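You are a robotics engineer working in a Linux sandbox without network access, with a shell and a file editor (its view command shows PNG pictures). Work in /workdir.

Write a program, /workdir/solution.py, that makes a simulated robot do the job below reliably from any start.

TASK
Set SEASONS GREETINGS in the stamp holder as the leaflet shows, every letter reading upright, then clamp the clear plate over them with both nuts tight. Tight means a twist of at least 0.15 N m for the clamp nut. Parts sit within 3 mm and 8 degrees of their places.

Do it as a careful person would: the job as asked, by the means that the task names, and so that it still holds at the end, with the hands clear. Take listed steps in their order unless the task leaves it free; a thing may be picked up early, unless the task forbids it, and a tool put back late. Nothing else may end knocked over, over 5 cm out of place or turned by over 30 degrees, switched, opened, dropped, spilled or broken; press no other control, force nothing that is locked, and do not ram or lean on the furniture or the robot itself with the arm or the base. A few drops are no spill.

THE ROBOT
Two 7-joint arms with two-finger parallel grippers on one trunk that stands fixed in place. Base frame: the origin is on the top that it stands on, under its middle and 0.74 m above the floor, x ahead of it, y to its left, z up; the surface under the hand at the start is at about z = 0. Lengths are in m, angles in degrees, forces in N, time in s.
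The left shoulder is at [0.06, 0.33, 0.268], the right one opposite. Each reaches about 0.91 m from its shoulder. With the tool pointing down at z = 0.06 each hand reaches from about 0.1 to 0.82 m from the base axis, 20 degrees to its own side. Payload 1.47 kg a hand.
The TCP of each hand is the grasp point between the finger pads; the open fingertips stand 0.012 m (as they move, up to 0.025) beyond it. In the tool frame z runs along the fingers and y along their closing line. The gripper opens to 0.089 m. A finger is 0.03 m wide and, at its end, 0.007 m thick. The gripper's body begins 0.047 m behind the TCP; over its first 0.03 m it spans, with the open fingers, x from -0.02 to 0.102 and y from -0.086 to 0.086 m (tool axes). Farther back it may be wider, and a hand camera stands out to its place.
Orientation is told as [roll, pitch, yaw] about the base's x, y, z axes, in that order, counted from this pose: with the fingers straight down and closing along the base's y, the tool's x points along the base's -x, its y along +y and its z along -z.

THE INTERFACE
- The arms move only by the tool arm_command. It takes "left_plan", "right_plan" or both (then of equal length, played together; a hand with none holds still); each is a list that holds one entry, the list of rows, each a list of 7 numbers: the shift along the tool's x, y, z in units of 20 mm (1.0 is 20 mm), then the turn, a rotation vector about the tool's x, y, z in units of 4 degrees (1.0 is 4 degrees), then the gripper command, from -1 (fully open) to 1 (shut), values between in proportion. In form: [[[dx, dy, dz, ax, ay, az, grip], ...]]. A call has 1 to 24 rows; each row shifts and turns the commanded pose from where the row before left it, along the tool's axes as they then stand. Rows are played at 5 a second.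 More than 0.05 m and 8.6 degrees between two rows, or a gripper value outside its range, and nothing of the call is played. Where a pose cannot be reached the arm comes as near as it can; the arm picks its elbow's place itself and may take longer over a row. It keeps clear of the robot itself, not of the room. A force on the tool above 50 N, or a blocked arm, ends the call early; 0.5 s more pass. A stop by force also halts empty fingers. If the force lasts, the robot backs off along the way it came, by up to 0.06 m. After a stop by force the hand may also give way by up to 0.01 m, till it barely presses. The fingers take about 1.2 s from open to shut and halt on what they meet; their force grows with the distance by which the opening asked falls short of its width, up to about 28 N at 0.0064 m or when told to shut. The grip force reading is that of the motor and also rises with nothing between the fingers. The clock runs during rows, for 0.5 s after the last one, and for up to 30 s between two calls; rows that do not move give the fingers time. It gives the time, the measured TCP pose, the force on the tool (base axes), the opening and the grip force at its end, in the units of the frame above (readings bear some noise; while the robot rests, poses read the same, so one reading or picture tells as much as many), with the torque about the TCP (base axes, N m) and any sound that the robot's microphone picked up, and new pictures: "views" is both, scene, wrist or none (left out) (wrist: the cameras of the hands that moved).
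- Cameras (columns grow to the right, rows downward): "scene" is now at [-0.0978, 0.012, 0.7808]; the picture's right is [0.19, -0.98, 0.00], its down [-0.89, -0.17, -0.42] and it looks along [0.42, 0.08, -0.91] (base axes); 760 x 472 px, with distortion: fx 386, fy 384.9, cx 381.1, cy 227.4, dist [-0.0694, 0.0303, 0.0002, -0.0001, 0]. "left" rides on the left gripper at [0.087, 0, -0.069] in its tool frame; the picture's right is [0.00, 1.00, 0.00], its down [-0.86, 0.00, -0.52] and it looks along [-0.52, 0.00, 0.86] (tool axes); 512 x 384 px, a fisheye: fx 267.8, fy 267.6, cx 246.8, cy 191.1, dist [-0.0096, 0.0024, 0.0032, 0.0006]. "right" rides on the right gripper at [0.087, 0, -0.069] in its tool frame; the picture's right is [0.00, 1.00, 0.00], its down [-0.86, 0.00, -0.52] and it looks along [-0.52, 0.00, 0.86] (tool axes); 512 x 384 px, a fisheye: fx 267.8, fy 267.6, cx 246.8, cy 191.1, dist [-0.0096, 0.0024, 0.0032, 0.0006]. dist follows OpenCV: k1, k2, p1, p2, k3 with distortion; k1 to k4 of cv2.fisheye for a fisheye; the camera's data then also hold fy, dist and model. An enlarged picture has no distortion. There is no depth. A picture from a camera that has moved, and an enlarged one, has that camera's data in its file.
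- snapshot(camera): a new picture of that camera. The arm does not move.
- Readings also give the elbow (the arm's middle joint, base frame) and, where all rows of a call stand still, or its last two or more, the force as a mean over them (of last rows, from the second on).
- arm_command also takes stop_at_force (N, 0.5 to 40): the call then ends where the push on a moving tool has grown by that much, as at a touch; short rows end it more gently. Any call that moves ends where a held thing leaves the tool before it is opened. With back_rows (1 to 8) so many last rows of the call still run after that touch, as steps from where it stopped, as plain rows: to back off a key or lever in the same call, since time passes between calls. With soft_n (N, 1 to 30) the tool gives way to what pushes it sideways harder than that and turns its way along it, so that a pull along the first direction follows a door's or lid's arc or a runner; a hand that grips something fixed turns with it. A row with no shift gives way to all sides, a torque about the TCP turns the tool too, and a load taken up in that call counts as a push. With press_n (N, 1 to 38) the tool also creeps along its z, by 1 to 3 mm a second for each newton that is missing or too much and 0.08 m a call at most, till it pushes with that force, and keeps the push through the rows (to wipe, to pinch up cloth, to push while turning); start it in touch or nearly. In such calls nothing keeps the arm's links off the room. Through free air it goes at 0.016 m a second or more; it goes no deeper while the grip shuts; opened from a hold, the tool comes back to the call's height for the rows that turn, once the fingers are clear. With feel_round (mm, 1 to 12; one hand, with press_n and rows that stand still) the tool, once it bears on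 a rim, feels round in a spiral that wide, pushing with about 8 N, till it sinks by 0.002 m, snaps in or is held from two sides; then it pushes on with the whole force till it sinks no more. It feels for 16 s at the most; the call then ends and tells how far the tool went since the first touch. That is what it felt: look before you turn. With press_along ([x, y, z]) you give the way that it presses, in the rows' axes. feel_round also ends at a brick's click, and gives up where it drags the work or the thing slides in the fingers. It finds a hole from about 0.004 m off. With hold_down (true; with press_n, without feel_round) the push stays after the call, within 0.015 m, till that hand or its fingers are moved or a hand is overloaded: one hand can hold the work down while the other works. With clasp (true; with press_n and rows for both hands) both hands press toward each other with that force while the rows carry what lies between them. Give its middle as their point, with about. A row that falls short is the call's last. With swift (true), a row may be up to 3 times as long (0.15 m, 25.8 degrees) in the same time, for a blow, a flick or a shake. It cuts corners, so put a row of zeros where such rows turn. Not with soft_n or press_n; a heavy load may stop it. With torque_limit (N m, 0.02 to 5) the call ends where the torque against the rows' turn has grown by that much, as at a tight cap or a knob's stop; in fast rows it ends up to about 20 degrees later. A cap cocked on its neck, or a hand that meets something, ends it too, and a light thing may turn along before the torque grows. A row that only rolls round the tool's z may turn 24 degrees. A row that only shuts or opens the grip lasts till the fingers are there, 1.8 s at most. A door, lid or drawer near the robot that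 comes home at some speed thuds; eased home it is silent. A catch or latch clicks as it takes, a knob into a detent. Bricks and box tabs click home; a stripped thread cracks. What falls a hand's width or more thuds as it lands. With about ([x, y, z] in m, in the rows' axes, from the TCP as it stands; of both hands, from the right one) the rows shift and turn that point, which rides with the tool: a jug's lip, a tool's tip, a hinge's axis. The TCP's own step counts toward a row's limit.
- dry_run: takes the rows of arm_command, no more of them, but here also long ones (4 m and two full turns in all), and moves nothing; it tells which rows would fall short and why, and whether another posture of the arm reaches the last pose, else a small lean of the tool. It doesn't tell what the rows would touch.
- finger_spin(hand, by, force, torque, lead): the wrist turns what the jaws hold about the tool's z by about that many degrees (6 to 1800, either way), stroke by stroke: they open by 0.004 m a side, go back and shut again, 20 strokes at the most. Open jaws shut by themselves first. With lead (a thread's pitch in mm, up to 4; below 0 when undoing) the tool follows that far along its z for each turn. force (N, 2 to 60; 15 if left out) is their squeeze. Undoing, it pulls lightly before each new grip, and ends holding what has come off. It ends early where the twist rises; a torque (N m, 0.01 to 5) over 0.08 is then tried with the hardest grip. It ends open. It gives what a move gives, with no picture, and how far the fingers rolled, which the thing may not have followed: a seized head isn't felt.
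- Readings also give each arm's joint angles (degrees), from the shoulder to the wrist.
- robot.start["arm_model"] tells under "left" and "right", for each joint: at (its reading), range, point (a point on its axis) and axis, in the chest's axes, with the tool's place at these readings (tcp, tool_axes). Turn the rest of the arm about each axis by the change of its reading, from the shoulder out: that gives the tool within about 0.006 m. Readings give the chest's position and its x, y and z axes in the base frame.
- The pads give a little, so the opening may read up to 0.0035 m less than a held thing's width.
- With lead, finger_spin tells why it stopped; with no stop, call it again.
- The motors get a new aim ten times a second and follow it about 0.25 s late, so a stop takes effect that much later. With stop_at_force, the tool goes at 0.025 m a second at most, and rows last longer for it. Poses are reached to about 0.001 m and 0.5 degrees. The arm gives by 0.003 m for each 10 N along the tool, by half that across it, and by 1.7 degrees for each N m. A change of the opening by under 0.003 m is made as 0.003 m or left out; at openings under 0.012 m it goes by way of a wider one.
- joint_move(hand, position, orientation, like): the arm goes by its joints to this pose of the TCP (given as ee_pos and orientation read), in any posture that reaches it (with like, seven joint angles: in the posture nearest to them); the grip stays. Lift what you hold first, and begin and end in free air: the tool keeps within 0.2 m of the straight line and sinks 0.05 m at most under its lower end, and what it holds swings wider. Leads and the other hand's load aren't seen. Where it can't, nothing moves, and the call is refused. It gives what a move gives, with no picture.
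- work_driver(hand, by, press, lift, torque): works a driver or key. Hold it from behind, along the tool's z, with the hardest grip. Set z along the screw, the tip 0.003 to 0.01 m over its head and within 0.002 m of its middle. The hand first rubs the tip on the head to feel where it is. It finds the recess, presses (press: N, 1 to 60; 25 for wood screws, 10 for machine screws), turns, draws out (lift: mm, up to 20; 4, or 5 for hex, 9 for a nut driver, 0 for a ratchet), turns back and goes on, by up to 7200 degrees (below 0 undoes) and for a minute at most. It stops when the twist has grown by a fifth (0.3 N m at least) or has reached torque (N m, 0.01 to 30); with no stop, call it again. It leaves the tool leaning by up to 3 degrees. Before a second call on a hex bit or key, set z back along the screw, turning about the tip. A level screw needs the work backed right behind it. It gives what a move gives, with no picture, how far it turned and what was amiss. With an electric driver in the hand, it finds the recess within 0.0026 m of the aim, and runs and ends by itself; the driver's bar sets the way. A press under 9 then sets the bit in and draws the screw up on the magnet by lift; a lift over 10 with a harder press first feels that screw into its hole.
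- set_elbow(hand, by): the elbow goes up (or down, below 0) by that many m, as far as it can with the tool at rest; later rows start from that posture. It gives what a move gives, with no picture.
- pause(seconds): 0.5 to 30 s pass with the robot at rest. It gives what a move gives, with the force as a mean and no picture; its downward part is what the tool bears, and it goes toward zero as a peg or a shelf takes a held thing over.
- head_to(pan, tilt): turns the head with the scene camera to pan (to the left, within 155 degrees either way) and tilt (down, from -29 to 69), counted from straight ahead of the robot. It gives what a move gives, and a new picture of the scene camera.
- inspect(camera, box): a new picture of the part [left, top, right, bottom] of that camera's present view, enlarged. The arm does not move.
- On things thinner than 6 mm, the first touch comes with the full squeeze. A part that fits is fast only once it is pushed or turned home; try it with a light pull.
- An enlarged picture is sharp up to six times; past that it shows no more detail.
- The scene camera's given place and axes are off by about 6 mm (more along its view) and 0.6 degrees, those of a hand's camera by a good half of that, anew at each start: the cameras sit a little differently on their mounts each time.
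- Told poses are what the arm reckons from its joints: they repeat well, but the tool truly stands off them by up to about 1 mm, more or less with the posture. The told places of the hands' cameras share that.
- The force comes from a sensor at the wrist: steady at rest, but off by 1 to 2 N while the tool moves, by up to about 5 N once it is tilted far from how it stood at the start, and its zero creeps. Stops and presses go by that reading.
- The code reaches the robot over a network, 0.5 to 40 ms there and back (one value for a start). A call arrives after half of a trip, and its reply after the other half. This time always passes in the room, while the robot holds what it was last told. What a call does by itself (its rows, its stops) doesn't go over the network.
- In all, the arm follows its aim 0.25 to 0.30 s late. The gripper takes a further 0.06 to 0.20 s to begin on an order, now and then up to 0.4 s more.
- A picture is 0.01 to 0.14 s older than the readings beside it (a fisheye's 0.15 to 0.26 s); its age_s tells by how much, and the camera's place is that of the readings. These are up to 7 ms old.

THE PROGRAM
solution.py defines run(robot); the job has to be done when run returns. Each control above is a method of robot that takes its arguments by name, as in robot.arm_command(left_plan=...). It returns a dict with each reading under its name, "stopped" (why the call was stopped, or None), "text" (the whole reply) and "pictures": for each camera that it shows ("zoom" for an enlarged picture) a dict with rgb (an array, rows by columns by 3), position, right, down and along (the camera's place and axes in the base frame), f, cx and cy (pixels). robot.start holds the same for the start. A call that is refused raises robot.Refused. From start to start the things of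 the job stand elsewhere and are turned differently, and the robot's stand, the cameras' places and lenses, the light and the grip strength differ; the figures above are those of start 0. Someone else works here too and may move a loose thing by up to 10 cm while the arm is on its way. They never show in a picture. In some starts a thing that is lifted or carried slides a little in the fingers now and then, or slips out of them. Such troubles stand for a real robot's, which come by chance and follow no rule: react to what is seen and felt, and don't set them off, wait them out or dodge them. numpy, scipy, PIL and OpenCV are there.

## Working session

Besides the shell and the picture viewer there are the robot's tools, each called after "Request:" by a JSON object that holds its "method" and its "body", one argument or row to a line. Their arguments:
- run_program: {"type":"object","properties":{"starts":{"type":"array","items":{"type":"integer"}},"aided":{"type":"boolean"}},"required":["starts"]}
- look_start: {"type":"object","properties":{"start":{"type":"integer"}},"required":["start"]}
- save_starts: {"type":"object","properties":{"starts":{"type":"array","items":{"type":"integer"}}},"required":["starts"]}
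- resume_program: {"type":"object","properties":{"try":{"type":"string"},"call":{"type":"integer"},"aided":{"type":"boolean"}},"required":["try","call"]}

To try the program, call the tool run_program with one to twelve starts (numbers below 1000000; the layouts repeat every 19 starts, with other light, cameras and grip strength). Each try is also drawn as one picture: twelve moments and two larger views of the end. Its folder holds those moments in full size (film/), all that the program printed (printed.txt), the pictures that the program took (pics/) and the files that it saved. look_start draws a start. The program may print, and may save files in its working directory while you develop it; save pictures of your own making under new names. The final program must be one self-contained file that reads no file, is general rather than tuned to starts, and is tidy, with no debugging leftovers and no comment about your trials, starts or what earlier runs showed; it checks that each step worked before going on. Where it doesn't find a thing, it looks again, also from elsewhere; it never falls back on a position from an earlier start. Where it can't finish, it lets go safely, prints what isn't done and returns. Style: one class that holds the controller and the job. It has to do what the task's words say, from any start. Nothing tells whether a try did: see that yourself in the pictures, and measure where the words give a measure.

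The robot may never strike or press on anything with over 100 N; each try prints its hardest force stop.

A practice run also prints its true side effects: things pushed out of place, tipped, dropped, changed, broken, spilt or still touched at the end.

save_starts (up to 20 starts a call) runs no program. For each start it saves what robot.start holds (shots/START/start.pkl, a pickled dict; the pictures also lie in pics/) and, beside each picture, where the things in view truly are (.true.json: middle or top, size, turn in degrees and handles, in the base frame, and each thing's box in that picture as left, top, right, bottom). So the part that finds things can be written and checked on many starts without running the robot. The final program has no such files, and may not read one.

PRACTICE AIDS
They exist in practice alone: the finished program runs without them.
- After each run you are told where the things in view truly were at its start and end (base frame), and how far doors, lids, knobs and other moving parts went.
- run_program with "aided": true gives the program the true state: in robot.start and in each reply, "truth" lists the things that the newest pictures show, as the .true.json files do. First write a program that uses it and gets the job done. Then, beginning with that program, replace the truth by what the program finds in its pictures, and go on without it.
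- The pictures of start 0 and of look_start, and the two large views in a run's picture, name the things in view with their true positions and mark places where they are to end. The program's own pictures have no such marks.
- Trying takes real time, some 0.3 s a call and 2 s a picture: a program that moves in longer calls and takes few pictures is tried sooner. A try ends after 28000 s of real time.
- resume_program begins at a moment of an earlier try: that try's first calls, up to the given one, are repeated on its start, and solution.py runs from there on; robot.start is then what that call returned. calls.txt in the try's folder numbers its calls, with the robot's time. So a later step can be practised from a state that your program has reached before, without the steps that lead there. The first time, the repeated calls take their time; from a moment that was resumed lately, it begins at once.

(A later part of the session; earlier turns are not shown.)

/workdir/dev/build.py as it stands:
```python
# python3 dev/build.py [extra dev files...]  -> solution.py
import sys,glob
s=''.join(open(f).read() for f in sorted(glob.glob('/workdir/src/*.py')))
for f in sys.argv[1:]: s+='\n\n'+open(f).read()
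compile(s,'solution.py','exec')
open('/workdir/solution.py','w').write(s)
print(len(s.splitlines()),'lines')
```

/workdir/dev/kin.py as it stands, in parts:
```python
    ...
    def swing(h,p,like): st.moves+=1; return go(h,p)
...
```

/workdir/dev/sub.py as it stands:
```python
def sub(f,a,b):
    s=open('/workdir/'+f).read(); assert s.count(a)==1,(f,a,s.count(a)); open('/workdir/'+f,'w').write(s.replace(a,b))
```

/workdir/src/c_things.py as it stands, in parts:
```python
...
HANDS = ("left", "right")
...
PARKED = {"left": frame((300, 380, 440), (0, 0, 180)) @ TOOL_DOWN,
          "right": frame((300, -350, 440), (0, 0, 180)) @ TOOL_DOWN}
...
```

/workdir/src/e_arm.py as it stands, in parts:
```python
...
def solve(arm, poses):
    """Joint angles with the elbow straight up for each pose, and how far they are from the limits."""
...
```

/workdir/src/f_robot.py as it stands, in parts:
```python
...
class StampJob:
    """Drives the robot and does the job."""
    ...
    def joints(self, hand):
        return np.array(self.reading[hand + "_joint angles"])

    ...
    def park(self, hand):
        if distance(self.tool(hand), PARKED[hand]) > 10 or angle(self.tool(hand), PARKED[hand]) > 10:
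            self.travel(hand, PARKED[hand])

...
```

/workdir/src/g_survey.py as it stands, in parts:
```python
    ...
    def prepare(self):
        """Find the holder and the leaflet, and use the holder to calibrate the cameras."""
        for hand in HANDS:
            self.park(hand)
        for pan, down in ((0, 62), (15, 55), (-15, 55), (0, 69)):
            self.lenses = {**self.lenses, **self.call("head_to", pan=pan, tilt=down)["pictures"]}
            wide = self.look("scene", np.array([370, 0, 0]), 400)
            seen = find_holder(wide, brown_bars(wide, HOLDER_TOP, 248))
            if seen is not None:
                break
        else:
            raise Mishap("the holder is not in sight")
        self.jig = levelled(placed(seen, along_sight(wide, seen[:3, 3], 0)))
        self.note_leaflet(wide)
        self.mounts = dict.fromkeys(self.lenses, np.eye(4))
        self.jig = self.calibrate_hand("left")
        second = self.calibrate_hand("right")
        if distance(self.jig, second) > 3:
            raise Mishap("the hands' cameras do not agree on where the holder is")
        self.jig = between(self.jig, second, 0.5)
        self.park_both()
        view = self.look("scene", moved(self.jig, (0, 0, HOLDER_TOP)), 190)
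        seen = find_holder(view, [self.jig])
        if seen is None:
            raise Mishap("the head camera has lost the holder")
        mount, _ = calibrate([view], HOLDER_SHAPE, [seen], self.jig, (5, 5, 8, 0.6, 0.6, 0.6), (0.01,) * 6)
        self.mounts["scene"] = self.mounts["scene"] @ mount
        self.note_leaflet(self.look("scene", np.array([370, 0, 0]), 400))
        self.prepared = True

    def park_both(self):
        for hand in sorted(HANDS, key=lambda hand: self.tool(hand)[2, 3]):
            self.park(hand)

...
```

```bash
cd /workdir && cat > /tmp/e1.py <<'EOF'
exec(open('dev/sub.py').read())
sub('src/g_survey.py', """        for hand in HANDS:
            self.park(hand)
        for pan, down""", """        for hand in HANDS:
            self.unfold(hand)
        for pan, down""")
sub('src/g_survey.py', """    def park_both(self):
""", """    def unfold(self, hand):
        \"\"\"Park a hand from any posture; from a cramped one, the robot's own care for its body has to do.\"\"\"
        try:
            self.park(hand)
        except NoWay:
            if not self.swing(hand, PARKED[hand], solve(self.arms[hand], PARKED[hand][None])[0][0]):
                raise

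    def park_both(self):
""")
EOF
python3 /tmp/e1.py && cat > dev/x11.py <<'EOF'
def run(robot):
    job = StampJob(robot); _JOB[0] = job
    for hand in HANDS:
        try: job.unfold(hand); print(hand, 'parked', np.round(job.joints(hand)), job.reading['clock'])
        except Mishap as e: print('FAILED', hand, e)
EOF
python3 dev/build.py dev/tail.py dev/x11.py; cat dev/kin.py
```

```text
1984 lines
# python3 dev/kin.py RUN [survey] [filled]: the whole job offline, kinematics only
exec(open('/workdir/dev/off.py').read())
import collections
def kinematic(job,verbose=False):
    st=SimpleNamespace(tool=dict(PARKED),joints={h:solve(job.arms[h],PARKED[h][None])[0][0] for h in HANDS},width=dict(left=26,right=26),moves=0,notes=[],clock=0)
    job.tool=lambda h:st.tool[h]; job.joints=lambda h:st.joints[h]; job.width=lambda h:st.width[h]
    def go(h,p,like=None):
        a,s=solve(job.arms[h],p[None]); st.tool[h]=p; st.joints[h]=a[0]; job.aims[h]=p
        if s[0]<0: st.notes.append('LIMIT %s %s %.0f'%(h,p[:3,3].round(),s[0]))
        return True
    job.glide=lambda h,t,**k:go(h,t)
    def swing(h,p,like): st.moves+=1; return go(h,p)
    job.swing=swing
    def sf(h,o): job.openings[h]=o; st.width[h]=o if o else (job.held.width if job.held else 24.5)
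    job.set_fingers=sf
    job.play=lambda *a,**k:True
    def measure(h,part):
        if part.kind=='nut' and 20<tilt(part.pose)<31 and part.pose[2,3]>18 and getattr(part,'set',0): part.pose=levelled(raised(part.pose,-3))
        if part.kind=='peg' and part.letter is None and tilt(part.pose)<8:
            left=collections.Counter(p.letter for p in LETTER_PLACES)-collections.Counter(p.letter for p in job.parts if p.letter)
            part.letter=list(left)[-1]
    job.measure=measure
    job.sight_held=lambda goal,f:goal
    job.insert=lambda goal:job.glide(job.held.hand,goal@job.held.grip)
    job.run_down=lambda goal:None
    job.spin=lambda *a,**k:0
    put=job.put
    def put2(plan):
        p0=plan.part.pose; plan.part.set=1
        if not plan.place or (plan.hand=='left')!=(p0[1,3]>0) and abs(p0[1,3])>150:
            st.notes.append('%s %s %s%s t%.0f %.0f/%.0f->%s t%.0f'%(plan.hand[0],'FINAL' if plan.place else 'aside',plan.part.letter or plan.part.kind,p0[:3,3].round().astype(int).tolist(),tilt(p0),180-tilt(p0@plan.grip),180-tilt(plan.goal@plan.grip),plan.goal[:3,3].round().astype(int).tolist(),tilt(plan.goal)))
        put(plan)
    job.put=put2
    tr=job.travel
    def travel(h,t):
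        try: tr(h,t)
        except NoWay:
            n='NOWAY %s %s->%s%s'%(h,st.tool[h][:3,3].round(),t[:3,3].round(),' held' if job.held else '')
            if sum('NOWAY' in x for x in st.notes)<4: st.notes.append(n)
            raise
    job.travel=travel
    job.park_both=lambda:StampJob.park_both(job)
    t=time.time(); ok='OK'
    try:
        for place in PLACES:
            if place is PLATE_PLACE: job.park_both()
            job.fill(place)
        job.reading['stopped']='torque'; job.clamp(); job.park_both()
    except Mishap as e: ok='FAIL '+str(e)
    return '%s %.0fs swings %d'%(ok,time.time()-t,st.moves)+''.join('\n     '+n for n in st.notes)
if __name__=='__main__':
    for run in sys.argv[1:]:
        job=load(run,0,0)
        ms=[re.search(r' measure (\w+) (\w+) \[(.*?)\] \[(.*?)\]',l) for l in open('/workdir/runs/%s/log.txt'%run)]
        ms=[(m[1],frame(np.array(m[3].split(),float),np.array(m[4].split(),float))) for m in ms if m]
        for p in job.parts:
            if p.letter is None: p.pose=next((q for k,q in ms if k==p.kind and distance(q,p.pose)<14),p.pose)
        miss={k:job.missing(k) for k in KINDS if job.missing(k)}
        for k,n in miss.items():
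            for i in range(n):
                job.parts.append(new_part(k,None)); job.parts[-1].pose=frame((0,0,900))
                job.parts[-1].pose=raised(job.free_spots(job.parts[-1],np.zeros((0,4,4)))[0],KINDS[k].foot)
        print(run,'layout',int(run.split('start')[1])%19,miss,kinematic(job),flush=True)
```

Request:
{"method": "run_program", "body": {
  "starts": [14,117,1005,1031,1055,2005,2043,2062]
}}

```text
start 14: the program ran to its end; ended at 7 s after 2 calls; force stops 0; side effects: none; picture: runs/047_start14/film.png
truly, at the start (base frame, m): peg letter s middle [0.376, 0.067, 0.028], turned 6.0 degrees; peg letter e middle [0.151, 0.25, 0.028], turned 27.0 degrees; peg letter a middle [0.2, -0.27, 0.028], turned -67.0 degrees; peg letter s middle [0.219, 0.116, 0.028], turned 71.0 degrees; peg letter o middle [0.371, -0.342, 0.028], turned -98.0 degrees; peg letter n middle [0.355, -0.265, 0.032], turned -90.0 degrees; peg letter s middle [0.366, -0.112, 0.028], turned 91.0 degrees; peg letter g middle [0.463, 0.271, 0.008], turned -78.0 degrees; peg letter r middle [0.388, -0.037, 0.028], turned -24.0 degrees; peg letter e middle [0.329, -0.339, 0.028], turned -92.0 degrees; peg letter e middle [0.448, 0.204, 0.008], turned -71.0 degrees; peg letter t middle [0.304, 0.274, 0.028], turned -161.0 degrees; peg letter i middle [0.245, -0.217, 0.032], turned -90.0 degrees; peg letter n middle [0.187, 0.274, 0.028], turned 155.0 degrees; peg letter g middle [0.254, -0.341, 0.028], turned 42.0 degrees; peg letter s middle [0.379, -0.165, 0.028], turned 39.0 degrees
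truly, at the end (base frame, m): peg letter s middle [0.376, 0.067, 0.028], turned 6.0 degrees; peg letter e middle [0.151, 0.25, 0.028], turned 27.0 degrees; peg letter a middle [0.2, -0.27, 0.028], turned -67.0 degrees; peg letter s middle [0.219, 0.116, 0.028], turned 71.0 degrees; peg letter o middle [0.371, -0.342, 0.028], turned -98.0 degrees; peg letter n middle [0.355, -0.265, 0.032], turned -90.0 degrees; peg letter s middle [0.366, -0.112, 0.028], turned 91.0 degrees; peg letter g middle [0.463, 0.271, 0.008], turned -78.0 degrees; peg letter r middle [0.388, -0.037, 0.028], turned -24.0 degrees; peg letter e middle [0.329, -0.339, 0.028], turned -92.0 degrees; peg letter e middle [0.448, 0.204, 0.008], turned -71.0 degrees; peg letter t middle [0.304, 0.274, 0.028], turned -161.0 degrees; peg letter i middle [0.245, -0.217, 0.032], turned -90.0 degrees; peg letter n middle [0.187, 0.274, 0.028], turned 155.0 degrees; peg letter g middle [0.254, -0.341, 0.028], turned 42.0 degrees; peg letter s middle [0.379, -0.165, 0.028], turned 39.0 degrees
left parked [-12. -39.   0. 115.   0. 104. -12.] 3.3
right parked [ -5. -40.  -0. 116.  -0. 104.  -5.] 7.5

start 117: the program ran to its end; ended at 10 s after 4 calls; force stops 0; side effects: none; picture: runs/047_start117/film.png
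truly, at the start (base frame, m): peg letter s middle [0.488, 0.245, 0.028], turned 148.0 degrees; peg letter e middle [0.265, 0.341, 0.028], turned -69.0 degrees; peg letter a middle [0.249, -0.232, 0.028], turned -17.0 degrees; peg letter s middle [0.478, 0.136, 0.028], turned 50.0 degrees; peg letter o middle [0.406, -0.254, 0.028], turned 91.0 degrees; peg letter n middle [0.316, -0.185, 0.028], turned -91.0 degrees; peg letter s middle [0.5, -0.083, 0.028], turned -108.0 degrees; peg letter g middle [0.3, 0.208, 0.028], turned 120.0 degrees; peg letter r middle [0.503, 0.028, 0.028], turned 91.0 degrees; peg letter e middle [0.4, -0.213, 0.032], turned 0.0 degrees; peg letter e middle [0.268, 0.415, 0.008], turned 108.0 degrees; peg letter t middle [0.419, 0.374, 0.028], turned -39.0 degrees; peg letter i middle [0.326, 0.103, 0.028], turned 166.0 degrees; peg letter n middle [0.509, 0.364, 0.028], turned -86.0 degrees; peg letter g middle [0.337, -0.249, 0.028], turned 118.0 degrees; peg letter s middle [0.487, -0.121, 0.028], turned 44.0 degrees
truly, at the end (base frame, m): peg letter s middle [0.488, 0.245, 0.028], turned 148.0 degrees; peg letter e middle [0.265, 0.341, 0.028], turned -69.0 degrees; peg letter a middle [0.249, -0.232, 0.028], turned -17.0 degrees; peg letter s middle [0.478, 0.136, 0.028], turned 50.0 degrees; peg letter o middle [0.406, -0.254, 0.028], turned 91.0 degrees; peg letter n middle [0.316, -0.185, 0.028], turned -91.0 degrees; peg letter s middle [0.5, -0.083, 0.028], turned -108.0 degrees; peg letter g middle [0.3, 0.208, 0.028], turned 120.0 degrees; peg letter r middle [0.503, 0.028, 0.028], turned 91.0 degrees; peg letter e middle [0.4, -0.213, 0.032], turned 0.0 degrees; peg letter e middle [0.268, 0.415, 0.008], turned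 108.0 degrees; peg letter t middle [0.419, 0.374, 0.028], turned -39.0 degrees; peg letter i middle [0.326, 0.103, 0.028], turned 166.0 degrees; peg letter n middle [0.509, 0.364, 0.028], turned -86.0 degrees; peg letter g middle [0.337, -0.249, 0.028], turned 118.0 degrees; peg letter s middle [0.487, -0.121, 0.028], turned 44.0 degrees
left parked [-11. -39.  -0. 115.  -0. 104. -12.] 3.6
right parked [ -5. -40.   0. 116.   0. 104.  -5.] 10.0

start 1005: the program ran to its end; ended at 9 s after 3 calls; force stops 0; side effects: none; picture: runs/047_start1005/film.png
truly, at the start (base frame, m): peg letter s middle [0.602, 0.241, 0.008], turned -170.0 degrees; peg letter e middle [0.281, 0.355, 0.028], turned 120.0 degrees; peg letter a middle [0.266, -0.235, 0.028], turned 20.0 degrees; peg letter s middle [0.497, 0.086, 0.028], turned 65.0 degrees; peg letter o middle [0.315, -0.252, 0.028], turned -109.0 degrees; peg letter n middle [0.495, -0.187, 0.028], turned 51.0 degrees; peg letter s middle [0.474, 0.154, 0.028], turned -51.0 degrees; peg letter g middle [0.414, 0.374, 0.028], turned -68.0 degrees; peg letter r middle [0.472, 0.208, 0.028], turned -127.0 degrees; peg letter e middle [0.414, -0.245, 0.028], turned 53.0 degrees; peg letter e middle [0.244, 0.358, 0.028], turned -35.0 degrees; peg letter t middle [0.344, 0.363, 0.028], turned -158.0 degrees; peg letter i middle [0.329, -0.071, 0.028], turned 17.0 degrees; peg letter n middle [0.301, 0.304, 0.028], turned -131.0 degrees; peg letter g middle [0.499, -0.237, 0.028], turned 145.0 degrees; peg letter s middle [0.459, 0.01, 0.028], turned -105.0 degrees
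truly, at the end (base frame, m): peg letter s middle [0.602, 0.241, 0.008], turned -170.0 degrees; peg letter e middle [0.281, 0.355, 0.028], turned 120.0 degrees; peg letter a middle [0.266, -0.235, 0.028], turned 20.0 degrees; peg letter s middle [0.497, 0.086, 0.028], turned 65.0 degrees; peg letter o middle [0.315, -0.252, 0.028], turned -109.0 degrees; peg letter n middle [0.495, -0.187, 0.028], turned 51.0 degrees; peg letter s middle [0.474, 0.154, 0.028], turned -51.0 degrees; peg letter g middle [0.414, 0.374, 0.028], turned -68.0 degrees; peg letter r middle [0.472, 0.208, 0.028], turned -127.0 degrees; peg letter e middle [0.414, -0.245, 0.028], turned 53.0 degrees; peg letter e middle [0.244, 0.358, 0.028], turned -35.0 degrees; peg letter t middle [0.344, 0.363, 0.028], turned -158.0 degrees; peg letter i middle [0.329, -0.071, 0.028], turned 17.0 degrees; peg letter n middle [0.301, 0.304, 0.028], turned -131.0 degrees; peg letter g middle [0.499, -0.237, 0.028], turned 145.0 degrees; peg letter s middle [0.459, 0.01, 0.028], turned -105.0 degrees
left parked [-11. -39.  -0. 115.  -0. 104. -12.] 3.2
right parked [ -4. -40.  -0. 115.  -0. 104.  -4.] 8.7

start 1031: the program ran to its end; ended at 9 s after 3 calls; force stops 0; side effects: none; picture: runs/047_start1031/film.png
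truly, at the start (base frame, m): peg letter s middle [0.444, 0.179, 0.028], turned 127.0 degrees; peg letter e middle [0.251, 0.155, 0.028], turned -63.0 degrees; peg letter a middle [0.503, -0.243, 0.018], turned -144.0 degrees; peg letter s middle [0.4, 0.143, 0.028], turned -3.0 degrees; peg letter o middle [0.265, -0.256, 0.028], turned 122.0 degrees; peg letter n middle [0.354, -0.242, 0.028], turned 128.0 degrees; peg letter s middle [0.42, 0.019, 0.028], turned 93.0 degrees; peg letter g middle [0.323, 0.37, 0.028], turned 50.0 degrees; peg letter r middle [0.458, 0.276, 0.028], turned -105.0 degrees; peg letter e middle [0.253, 0.051, 0.028], turned -25.0 degrees; peg letter e middle [0.244, 0.359, 0.028], turned -107.0 degrees; peg letter t middle [0.458, 0.374, 0.028], turned 40.0 degrees; peg letter i middle [0.295, -0.117, 0.032], turned -90.0 degrees; peg letter n middle [0.414, 0.358, 0.028], turned -19.0 degrees; peg letter g middle [0.199, -0.248, 0.028], turned 94.0 degrees; peg letter s middle [0.451, -0.008, 0.028], turned 72.0 degrees
truly, at the end (base frame, m): peg letter s middle [0.444, 0.179, 0.028], turned 127.0 degrees; peg letter e middle [0.251, 0.155, 0.028], turned -63.0 degrees; peg letter a middle [0.503, -0.243, 0.018], turned -144.0 degrees; peg letter s middle [0.4, 0.143, 0.028], turned -3.0 degrees; peg letter o middle [0.265, -0.256, 0.028], turned 122.0 degrees; peg letter n middle [0.354, -0.242, 0.028], turned 128.0 degrees; peg letter s middle [0.42, 0.019, 0.028], turned 93.0 degrees; peg letter g middle [0.323, 0.37, 0.028], turned 50.0 degrees; peg letter r middle [0.458, 0.276, 0.028], turned -105.0 degrees; peg letter e middle [0.253, 0.051, 0.028], turned -25.0 degrees; peg letter e middle [0.244, 0.359, 0.028],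 turned -107.0 degrees; peg letter t middle [0.458, 0.374, 0.028], turned 40.0 degrees; peg letter i middle [0.295, -0.117, 0.032], turned -90.0 degrees; peg letter n middle [0.414, 0.358, 0.028], turned -19.0 degrees; peg letter g middle [0.199, -0.248, 0.028], turned 94.0 degrees; peg letter s middle [0.451, -0.008, 0.028], turned 72.0 degrees
left parked [-11. -39.  -0. 115.  -0. 104. -11.] 3.3
right parked [ -4. -40.  -1. 116.  -0. 104.  -4.] 9.0

start 1055: the program ran to its end; ended at 9 s after 3 calls; force stops 0; side effects: none; picture: runs/047_start1055/film.png
truly, at the start (base frame, m): peg letter s middle [0.506, 0.25, 0.028], turned 75.0 degrees; peg letter e middle [0.299, 0.394, 0.028], turned -171.0 degrees; peg letter a middle [0.36, -0.197, 0.028], turned -38.0 degrees; peg letter s middle [0.455, 0.243, 0.028], turned 22.0 degrees; peg letter o middle [0.487, -0.17, 0.028], turned 51.0 degrees; peg letter n middle [0.416, -0.203, 0.028], turned -39.0 degrees; peg letter s middle [0.418, -0.041, 0.028], turned -17.0 degrees; peg letter g middle [0.371, 0.425, 0.028], turned -96.0 degrees; peg letter r middle [0.449, 0.201, 0.028], turned -78.0 degrees; peg letter e middle [0.283, -0.179, 0.028], turned -36.0 degrees; peg letter e middle [0.484, 0.408, 0.028], turned -15.0 degrees; peg letter t middle [0.455, 0.335, 0.032], turned -180.0 degrees; peg letter i middle [0.476, 0.053, 0.028], turned -41.0 degrees; peg letter n middle [0.301, 0.356, 0.028], turned -67.0 degrees; peg letter g middle [0.345, -0.115, 0.032], turned -90.0 degrees; peg letter s middle [0.503, 0.138, 0.028], turned -14.0 degrees
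truly, at the end (base frame, m): peg letter s middle [0.506, 0.25, 0.028], turned 75.0 degrees; peg letter e middle [0.299, 0.394, 0.028], turned -171.0 degrees; peg letter a middle [0.36, -0.197, 0.028], turned -38.0 degrees; peg letter s middle [0.455, 0.243, 0.028], turned 22.0 degrees; peg letter o middle [0.487, -0.17, 0.028], turned 51.0 degrees; peg letter n middle [0.416, -0.203, 0.028], turned -39.0 degrees; peg letter s middle [0.418, -0.041, 0.028], turned -17.0 degrees; peg letter g middle [0.371, 0.425, 0.028], turned -96.0 degrees; peg letter r middle [0.449, 0.201, 0.028], turned -78.0 degrees; peg letter e middle [0.283, -0.179, 0.028], turned -36.0 degrees; peg letter e middle [0.484, 0.408, 0.028], turned -15.0 degrees; peg letter t middle [0.455, 0.335, 0.032], turned -180.0 degrees; peg letter i middle [0.476, 0.053, 0.028], turned -41.0 degrees; peg letter n middle [0.301, 0.356, 0.028], turned -67.0 degrees; peg letter g middle [0.345, -0.115, 0.032], turned -90.0 degrees; peg letter s middle [0.503, 0.138, 0.028], turned -14.0 degrees
left parked [-11. -39.  -0. 115.  -0. 104. -11.] 3.3
right parked [ -4. -40.  -1. 116.  -0. 104.  -4.] 9.1

start 2005: the program ran to its end; ended at 11 s after 4 calls; force stops 0; side effects: none; picture: runs/047_start2005/film.png
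truly, at the start (base frame, m): peg letter s middle [0.506, 0.25, 0.028], turned 75.0 degrees; peg letter e middle [0.299, 0.394, 0.028], turned -171.0 degrees; peg letter a middle [0.36, -0.197, 0.028], turned -38.0 degrees; peg letter s middle [0.455, 0.243, 0.028], turned 22.0 degrees; peg letter o middle [0.487, -0.17, 0.028], turned 51.0 degrees; peg letter n middle [0.416, -0.203, 0.028], turned -39.0 degrees; peg letter s middle [0.418, -0.041, 0.028], turned -17.0 degrees; peg letter g middle [0.371, 0.425, 0.028], turned -96.0 degrees; peg letter r middle [0.449, 0.201, 0.028], turned -78.0 degrees; peg letter e middle [0.283, -0.179, 0.028], turned -36.0 degrees; peg letter e middle [0.484, 0.408, 0.028], turned -15.0 degrees; peg letter t middle [0.455, 0.335, 0.032], turned -180.0 degrees; peg letter i middle [0.476, 0.053, 0.028], turned -41.0 degrees; peg letter n middle [0.301, 0.356, 0.028], turned -67.0 degrees; peg letter g middle [0.345, -0.115, 0.032], turned -90.0 degrees; peg letter s middle [0.503, 0.138, 0.028], turned -14.0 degrees
truly, at the end (base frame, m): peg letter s middle [0.506, 0.25, 0.028], turned 75.0 degrees; peg letter e middle [0.299, 0.394, 0.028], turned -171.0 degrees; peg letter a middle [0.36, -0.197, 0.028], turned -38.0 degrees; peg letter s middle [0.455, 0.243, 0.028], turned 22.0 degrees; peg letter o middle [0.487, -0.17, 0.028], turned 51.0 degrees; peg letter n middle [0.416, -0.203, 0.028], turned -39.0 degrees; peg letter s middle [0.418, -0.041, 0.028], turned -17.0 degrees; peg letter g middle [0.371, 0.425, 0.028], turned -96.0 degrees; peg letter r middle [0.449, 0.201, 0.028], turned -78.0 degrees; peg letter e middle [0.283, -0.179, 0.028], turned -36.0 degrees; peg letter e middle [0.484, 0.408, 0.028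], turned -15.0 degrees; peg letter t middle [0.455, 0.335, 0.032], turned -180.0 degrees; peg letter i middle [0.476, 0.053, 0.028], turned -41.0 degrees; peg letter n middle [0.301, 0.356, 0.028], turned -67.0 degrees; peg letter g middle [0.345, -0.115, 0.032], turned -90.0 degrees; peg letter s middle [0.503, 0.138, 0.028], turned -14.0 degrees
left parked [-12. -39.   0. 115.   0. 104. -12.] 3.6
right parked [ -4. -40.  -0. 116.  -0. 104.  -5.] 10.9

start 2043: the program ran to its end; ended at 11 s after 4 calls; force stops 0; side effects: none; picture: runs/047_start2043/film.png
truly, at the start (base frame, m): peg letter s middle [0.506, 0.25, 0.028], turned 75.0 degrees; peg letter e middle [0.299, 0.394, 0.028], turned -171.0 degrees; peg letter a middle [0.36, -0.197, 0.028], turned -38.0 degrees; peg letter s middle [0.455, 0.243, 0.028], turned 22.0 degrees; peg letter o middle [0.487, -0.17, 0.028], turned 51.0 degrees; peg letter n middle [0.416, -0.203, 0.028], turned -39.0 degrees; peg letter s middle [0.418, -0.041, 0.028], turned -17.0 degrees; peg letter g middle [0.371, 0.425, 0.028], turned -96.0 degrees; peg letter r middle [0.449, 0.201, 0.028], turned -79.0 degrees; peg letter e middle [0.283, -0.179, 0.028], turned -36.0 degrees; peg letter e middle [0.484, 0.408, 0.028], turned -15.0 degrees; peg letter t middle [0.455, 0.335, 0.032], turned 180.0 degrees; peg letter i middle [0.476, 0.053, 0.028], turned -41.0 degrees; peg letter n middle [0.301, 0.356, 0.028], turned -67.0 degrees; peg letter g middle [0.345, -0.115, 0.032], turned -90.0 degrees; peg letter s middle [0.503, 0.138, 0.028], turned -14.0 degrees
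truly, at the end (base frame, m): peg letter s middle [0.506, 0.25, 0.028], turned 75.0 degrees; peg letter e middle [0.299, 0.394, 0.028], turned -171.0 degrees; peg letter a middle [0.36, -0.197, 0.028], turned -38.0 degrees; peg letter s middle [0.455, 0.243, 0.028], turned 22.0 degrees; peg letter o middle [0.487, -0.17, 0.028], turned 51.0 degrees; peg letter n middle [0.416, -0.203, 0.028], turned -39.0 degrees; peg letter s middle [0.418, -0.041, 0.028], turned -17.0 degrees; peg letter g middle [0.371, 0.425, 0.028], turned -96.0 degrees; peg letter r middle [0.449, 0.201, 0.028], turned -79.0 degrees; peg letter e middle [0.283, -0.179, 0.028], turned -36.0 degrees; peg letter e middle [0.484, 0.408, 0.028], turned -15.0 degrees; peg letter t middle [0.455, 0.335, 0.032], turned 180.0 degrees; peg letter i middle [0.476, 0.053, 0.028], turned -41.0 degrees; peg letter n middle [0.301, 0.356, 0.028], turned -67.0 degrees; peg letter g middle [0.345, -0.115, 0.032], turned -90.0 degrees; peg letter s middle [0.503, 0.138, 0.028], turned -14.0 degrees
left parked [-11. -39.  -0. 115.  -0. 104. -11.] 3.5
right parked [ -5. -40.  -0. 116.   0. 104.  -5.] 10.8

start 2062: the program ran to its end; ended at 10 s after 4 calls; force stops 0; side effects: none; picture: runs/047_start2062/film.png
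truly, at the start (base frame, m): peg letter s middle [0.506, 0.25, 0.028], turned 75.0 degrees; peg letter e middle [0.299, 0.394, 0.028], turned -171.0 degrees; peg letter a middle [0.36, -0.197, 0.028], turned -38.0 degrees; peg letter s middle [0.455, 0.243, 0.028], turned 22.0 degrees; peg letter o middle [0.487, -0.17, 0.028], turned 51.0 degrees; peg letter n middle [0.416, -0.203, 0.028], turned -39.0 degrees; peg letter s middle [0.418, -0.041, 0.028], turned -17.0 degrees; peg letter g middle [0.371, 0.425, 0.028], turned -96.0 degrees; peg letter r middle [0.449, 0.201, 0.028], turned -79.0 degrees; peg letter e middle [0.283, -0.179, 0.028], turned -36.0 degrees; peg letter e middle [0.484, 0.408, 0.028], turned -15.0 degrees; peg letter t middle [0.455, 0.335, 0.032], turned 180.0 degrees; peg letter i middle [0.476, 0.053, 0.028], turned -41.0 degrees; peg letter n middle [0.301, 0.356, 0.028], turned -67.0 degrees; peg letter g middle [0.345, -0.115, 0.032], turned -90.0 degrees; peg letter s middle [0.503, 0.138, 0.028], turned -14.0 degrees
truly, at the end (base frame, m): peg letter s middle [0.506, 0.25, 0.028], turned 75.0 degrees; peg letter e middle [0.299, 0.394, 0.028], turned -171.0 degrees; peg letter a middle [0.36, -0.197, 0.028], turned -38.0 degrees; peg letter s middle [0.455, 0.243, 0.028], turned 22.0 degrees; peg letter o middle [0.487, -0.17, 0.028], turned 51.0 degrees; peg letter n middle [0.416, -0.203, 0.028], turned -39.0 degrees; peg letter s middle [0.418, -0.041, 0.028], turned -17.0 degrees; peg letter g middle [0.371, 0.425, 0.028], turned -96.0 degrees; peg letter r middle [0.449, 0.201, 0.028], turned -79.0 degrees; peg letter e middle [0.283, -0.179, 0.028], turned -36.0 degrees; peg letter e middle [0.484, 0.408, 0.028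], turned -15.0 degrees; peg letter t middle [0.455, 0.335, 0.032], turned 180.0 degrees; peg letter i middle [0.476, 0.053, 0.028], turned -41.0 degrees; peg letter n middle [0.301, 0.356, 0.028], turned -67.0 degrees; peg letter g middle [0.345, -0.115, 0.032], turned -90.0 degrees; peg letter s middle [0.503, 0.138, 0.028], turned -14.0 degrees
left parked [-11. -39.  -0. 115.  -0. 104. -11.] 3.2
right parked [ -5. -40.  -0. 115.   0. 104.  -5.] 10.5
```

```bash
cd /workdir && python3 dev/build.py dev/tail.py && nproc && (for r in 039_start103 039_start109 039_start105 039_start100; do OMP_NUM_THREADS=1 timeout 500 python3 dev/kin.py $r > /tmp/k_$r.txt 2>&1 & done; wait; cat /tmp/k_039*.txt); awk 'length>116{print FILENAME": "FNR}' src/*.py; python3 -m pyflakes --version; cp -r src scratch/src_048
```

```text
1977 lines
2
039_start100 layout 5 {} OK 65s swings 77
     r FINAL E[252, 155, 37] t0 0/0->[362, 100, 40] t0
     r aside peg[502, -244, 7] t171 36/45->[382, -197, 35] t90
     r aside peg[382, -197, 35] t90 45/45->[378, -189, 54] t0
     l FINAL O[266, -256, 37] t0 0/0->[362, 40, 40] t0
     l FINAL G[199, -248, 37] t0 0/0->[320, 140, 40] t0
     r FINAL E[245, 359, 37] t0 0/0->[320, 80, 40] t0
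     l aside nut[239, -61, 18] t0 0/0->[236, -135, 18] t0
     l aside nut[190, -24, 18] t0 0/0->[426, 45, 18] t0
     r aside plate[134, 142, 10] t6 9/8->[231, 60, 22] t0
039_start103 layout 8 {} OK 68s swings 82
     l FINAL O[265, -232, 37] t0 0/0->[412, 40, 40] t0
     r FINAL E[233, 345, 37] t0 0/0->[370, 100, 40] t0
     r aside peg[348, -42, 28] t102 39/0->[433, -197, 35] t90
     r aside peg[433, -197, 35] t90 45/45->[428, -189, 54] t0
     r aside peg[535, 136, 20] t60 31/0->[436, -145, 35] t90
     r aside peg[436, -145, 35] t90 45/45->[306, 95, 37] t0
     r FINAL plate[201, 151, 12] t5 5/0->[391, 60, 53] t0
     r FINAL nut[294, 336, 18] t0 0/0->[391, -50, 61] t0
039_start105 layout 10 {'nut': 1} OK 26s swings 75
     l FINAL E[284, -179, 37] t0 0/0->[370, 130, 40] t0
039_start109 layout 14 {} OK 78s swings 82
     r FINAL E[151, 251, 37] t0 15/15->[311, 0, 40] t0
     l FINAL A[200, -270, 37] t0 0/0->[311, -20, 40] t0
     l FINAL G[254, -341, 37] t0 0/0->[269, 40, 40] t0
     l aside peg[457, 207, 8] t90 0/0->[380, 83, 18] t90
     r aside peg[380, 83, 18] t90 53/37->[327, -241, 54] t0
     r aside peg[453, 269, 8] t90 22/67->[327, -289, 54] t0
     l FINAL I[245, -217, 41] t0 0/0->[269, -60, 40] t0
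     r FINAL N[187, 275, 37] t0 0/0->[269, -80, 40] t0
     l aside nut[90, -53, 8] t0 22/22->[155, -55, 18] t0
     r aside nut[56, 96, 8] t0 30/30->[185, 85, 18] t0
python3.13: No module named pyflakes
```

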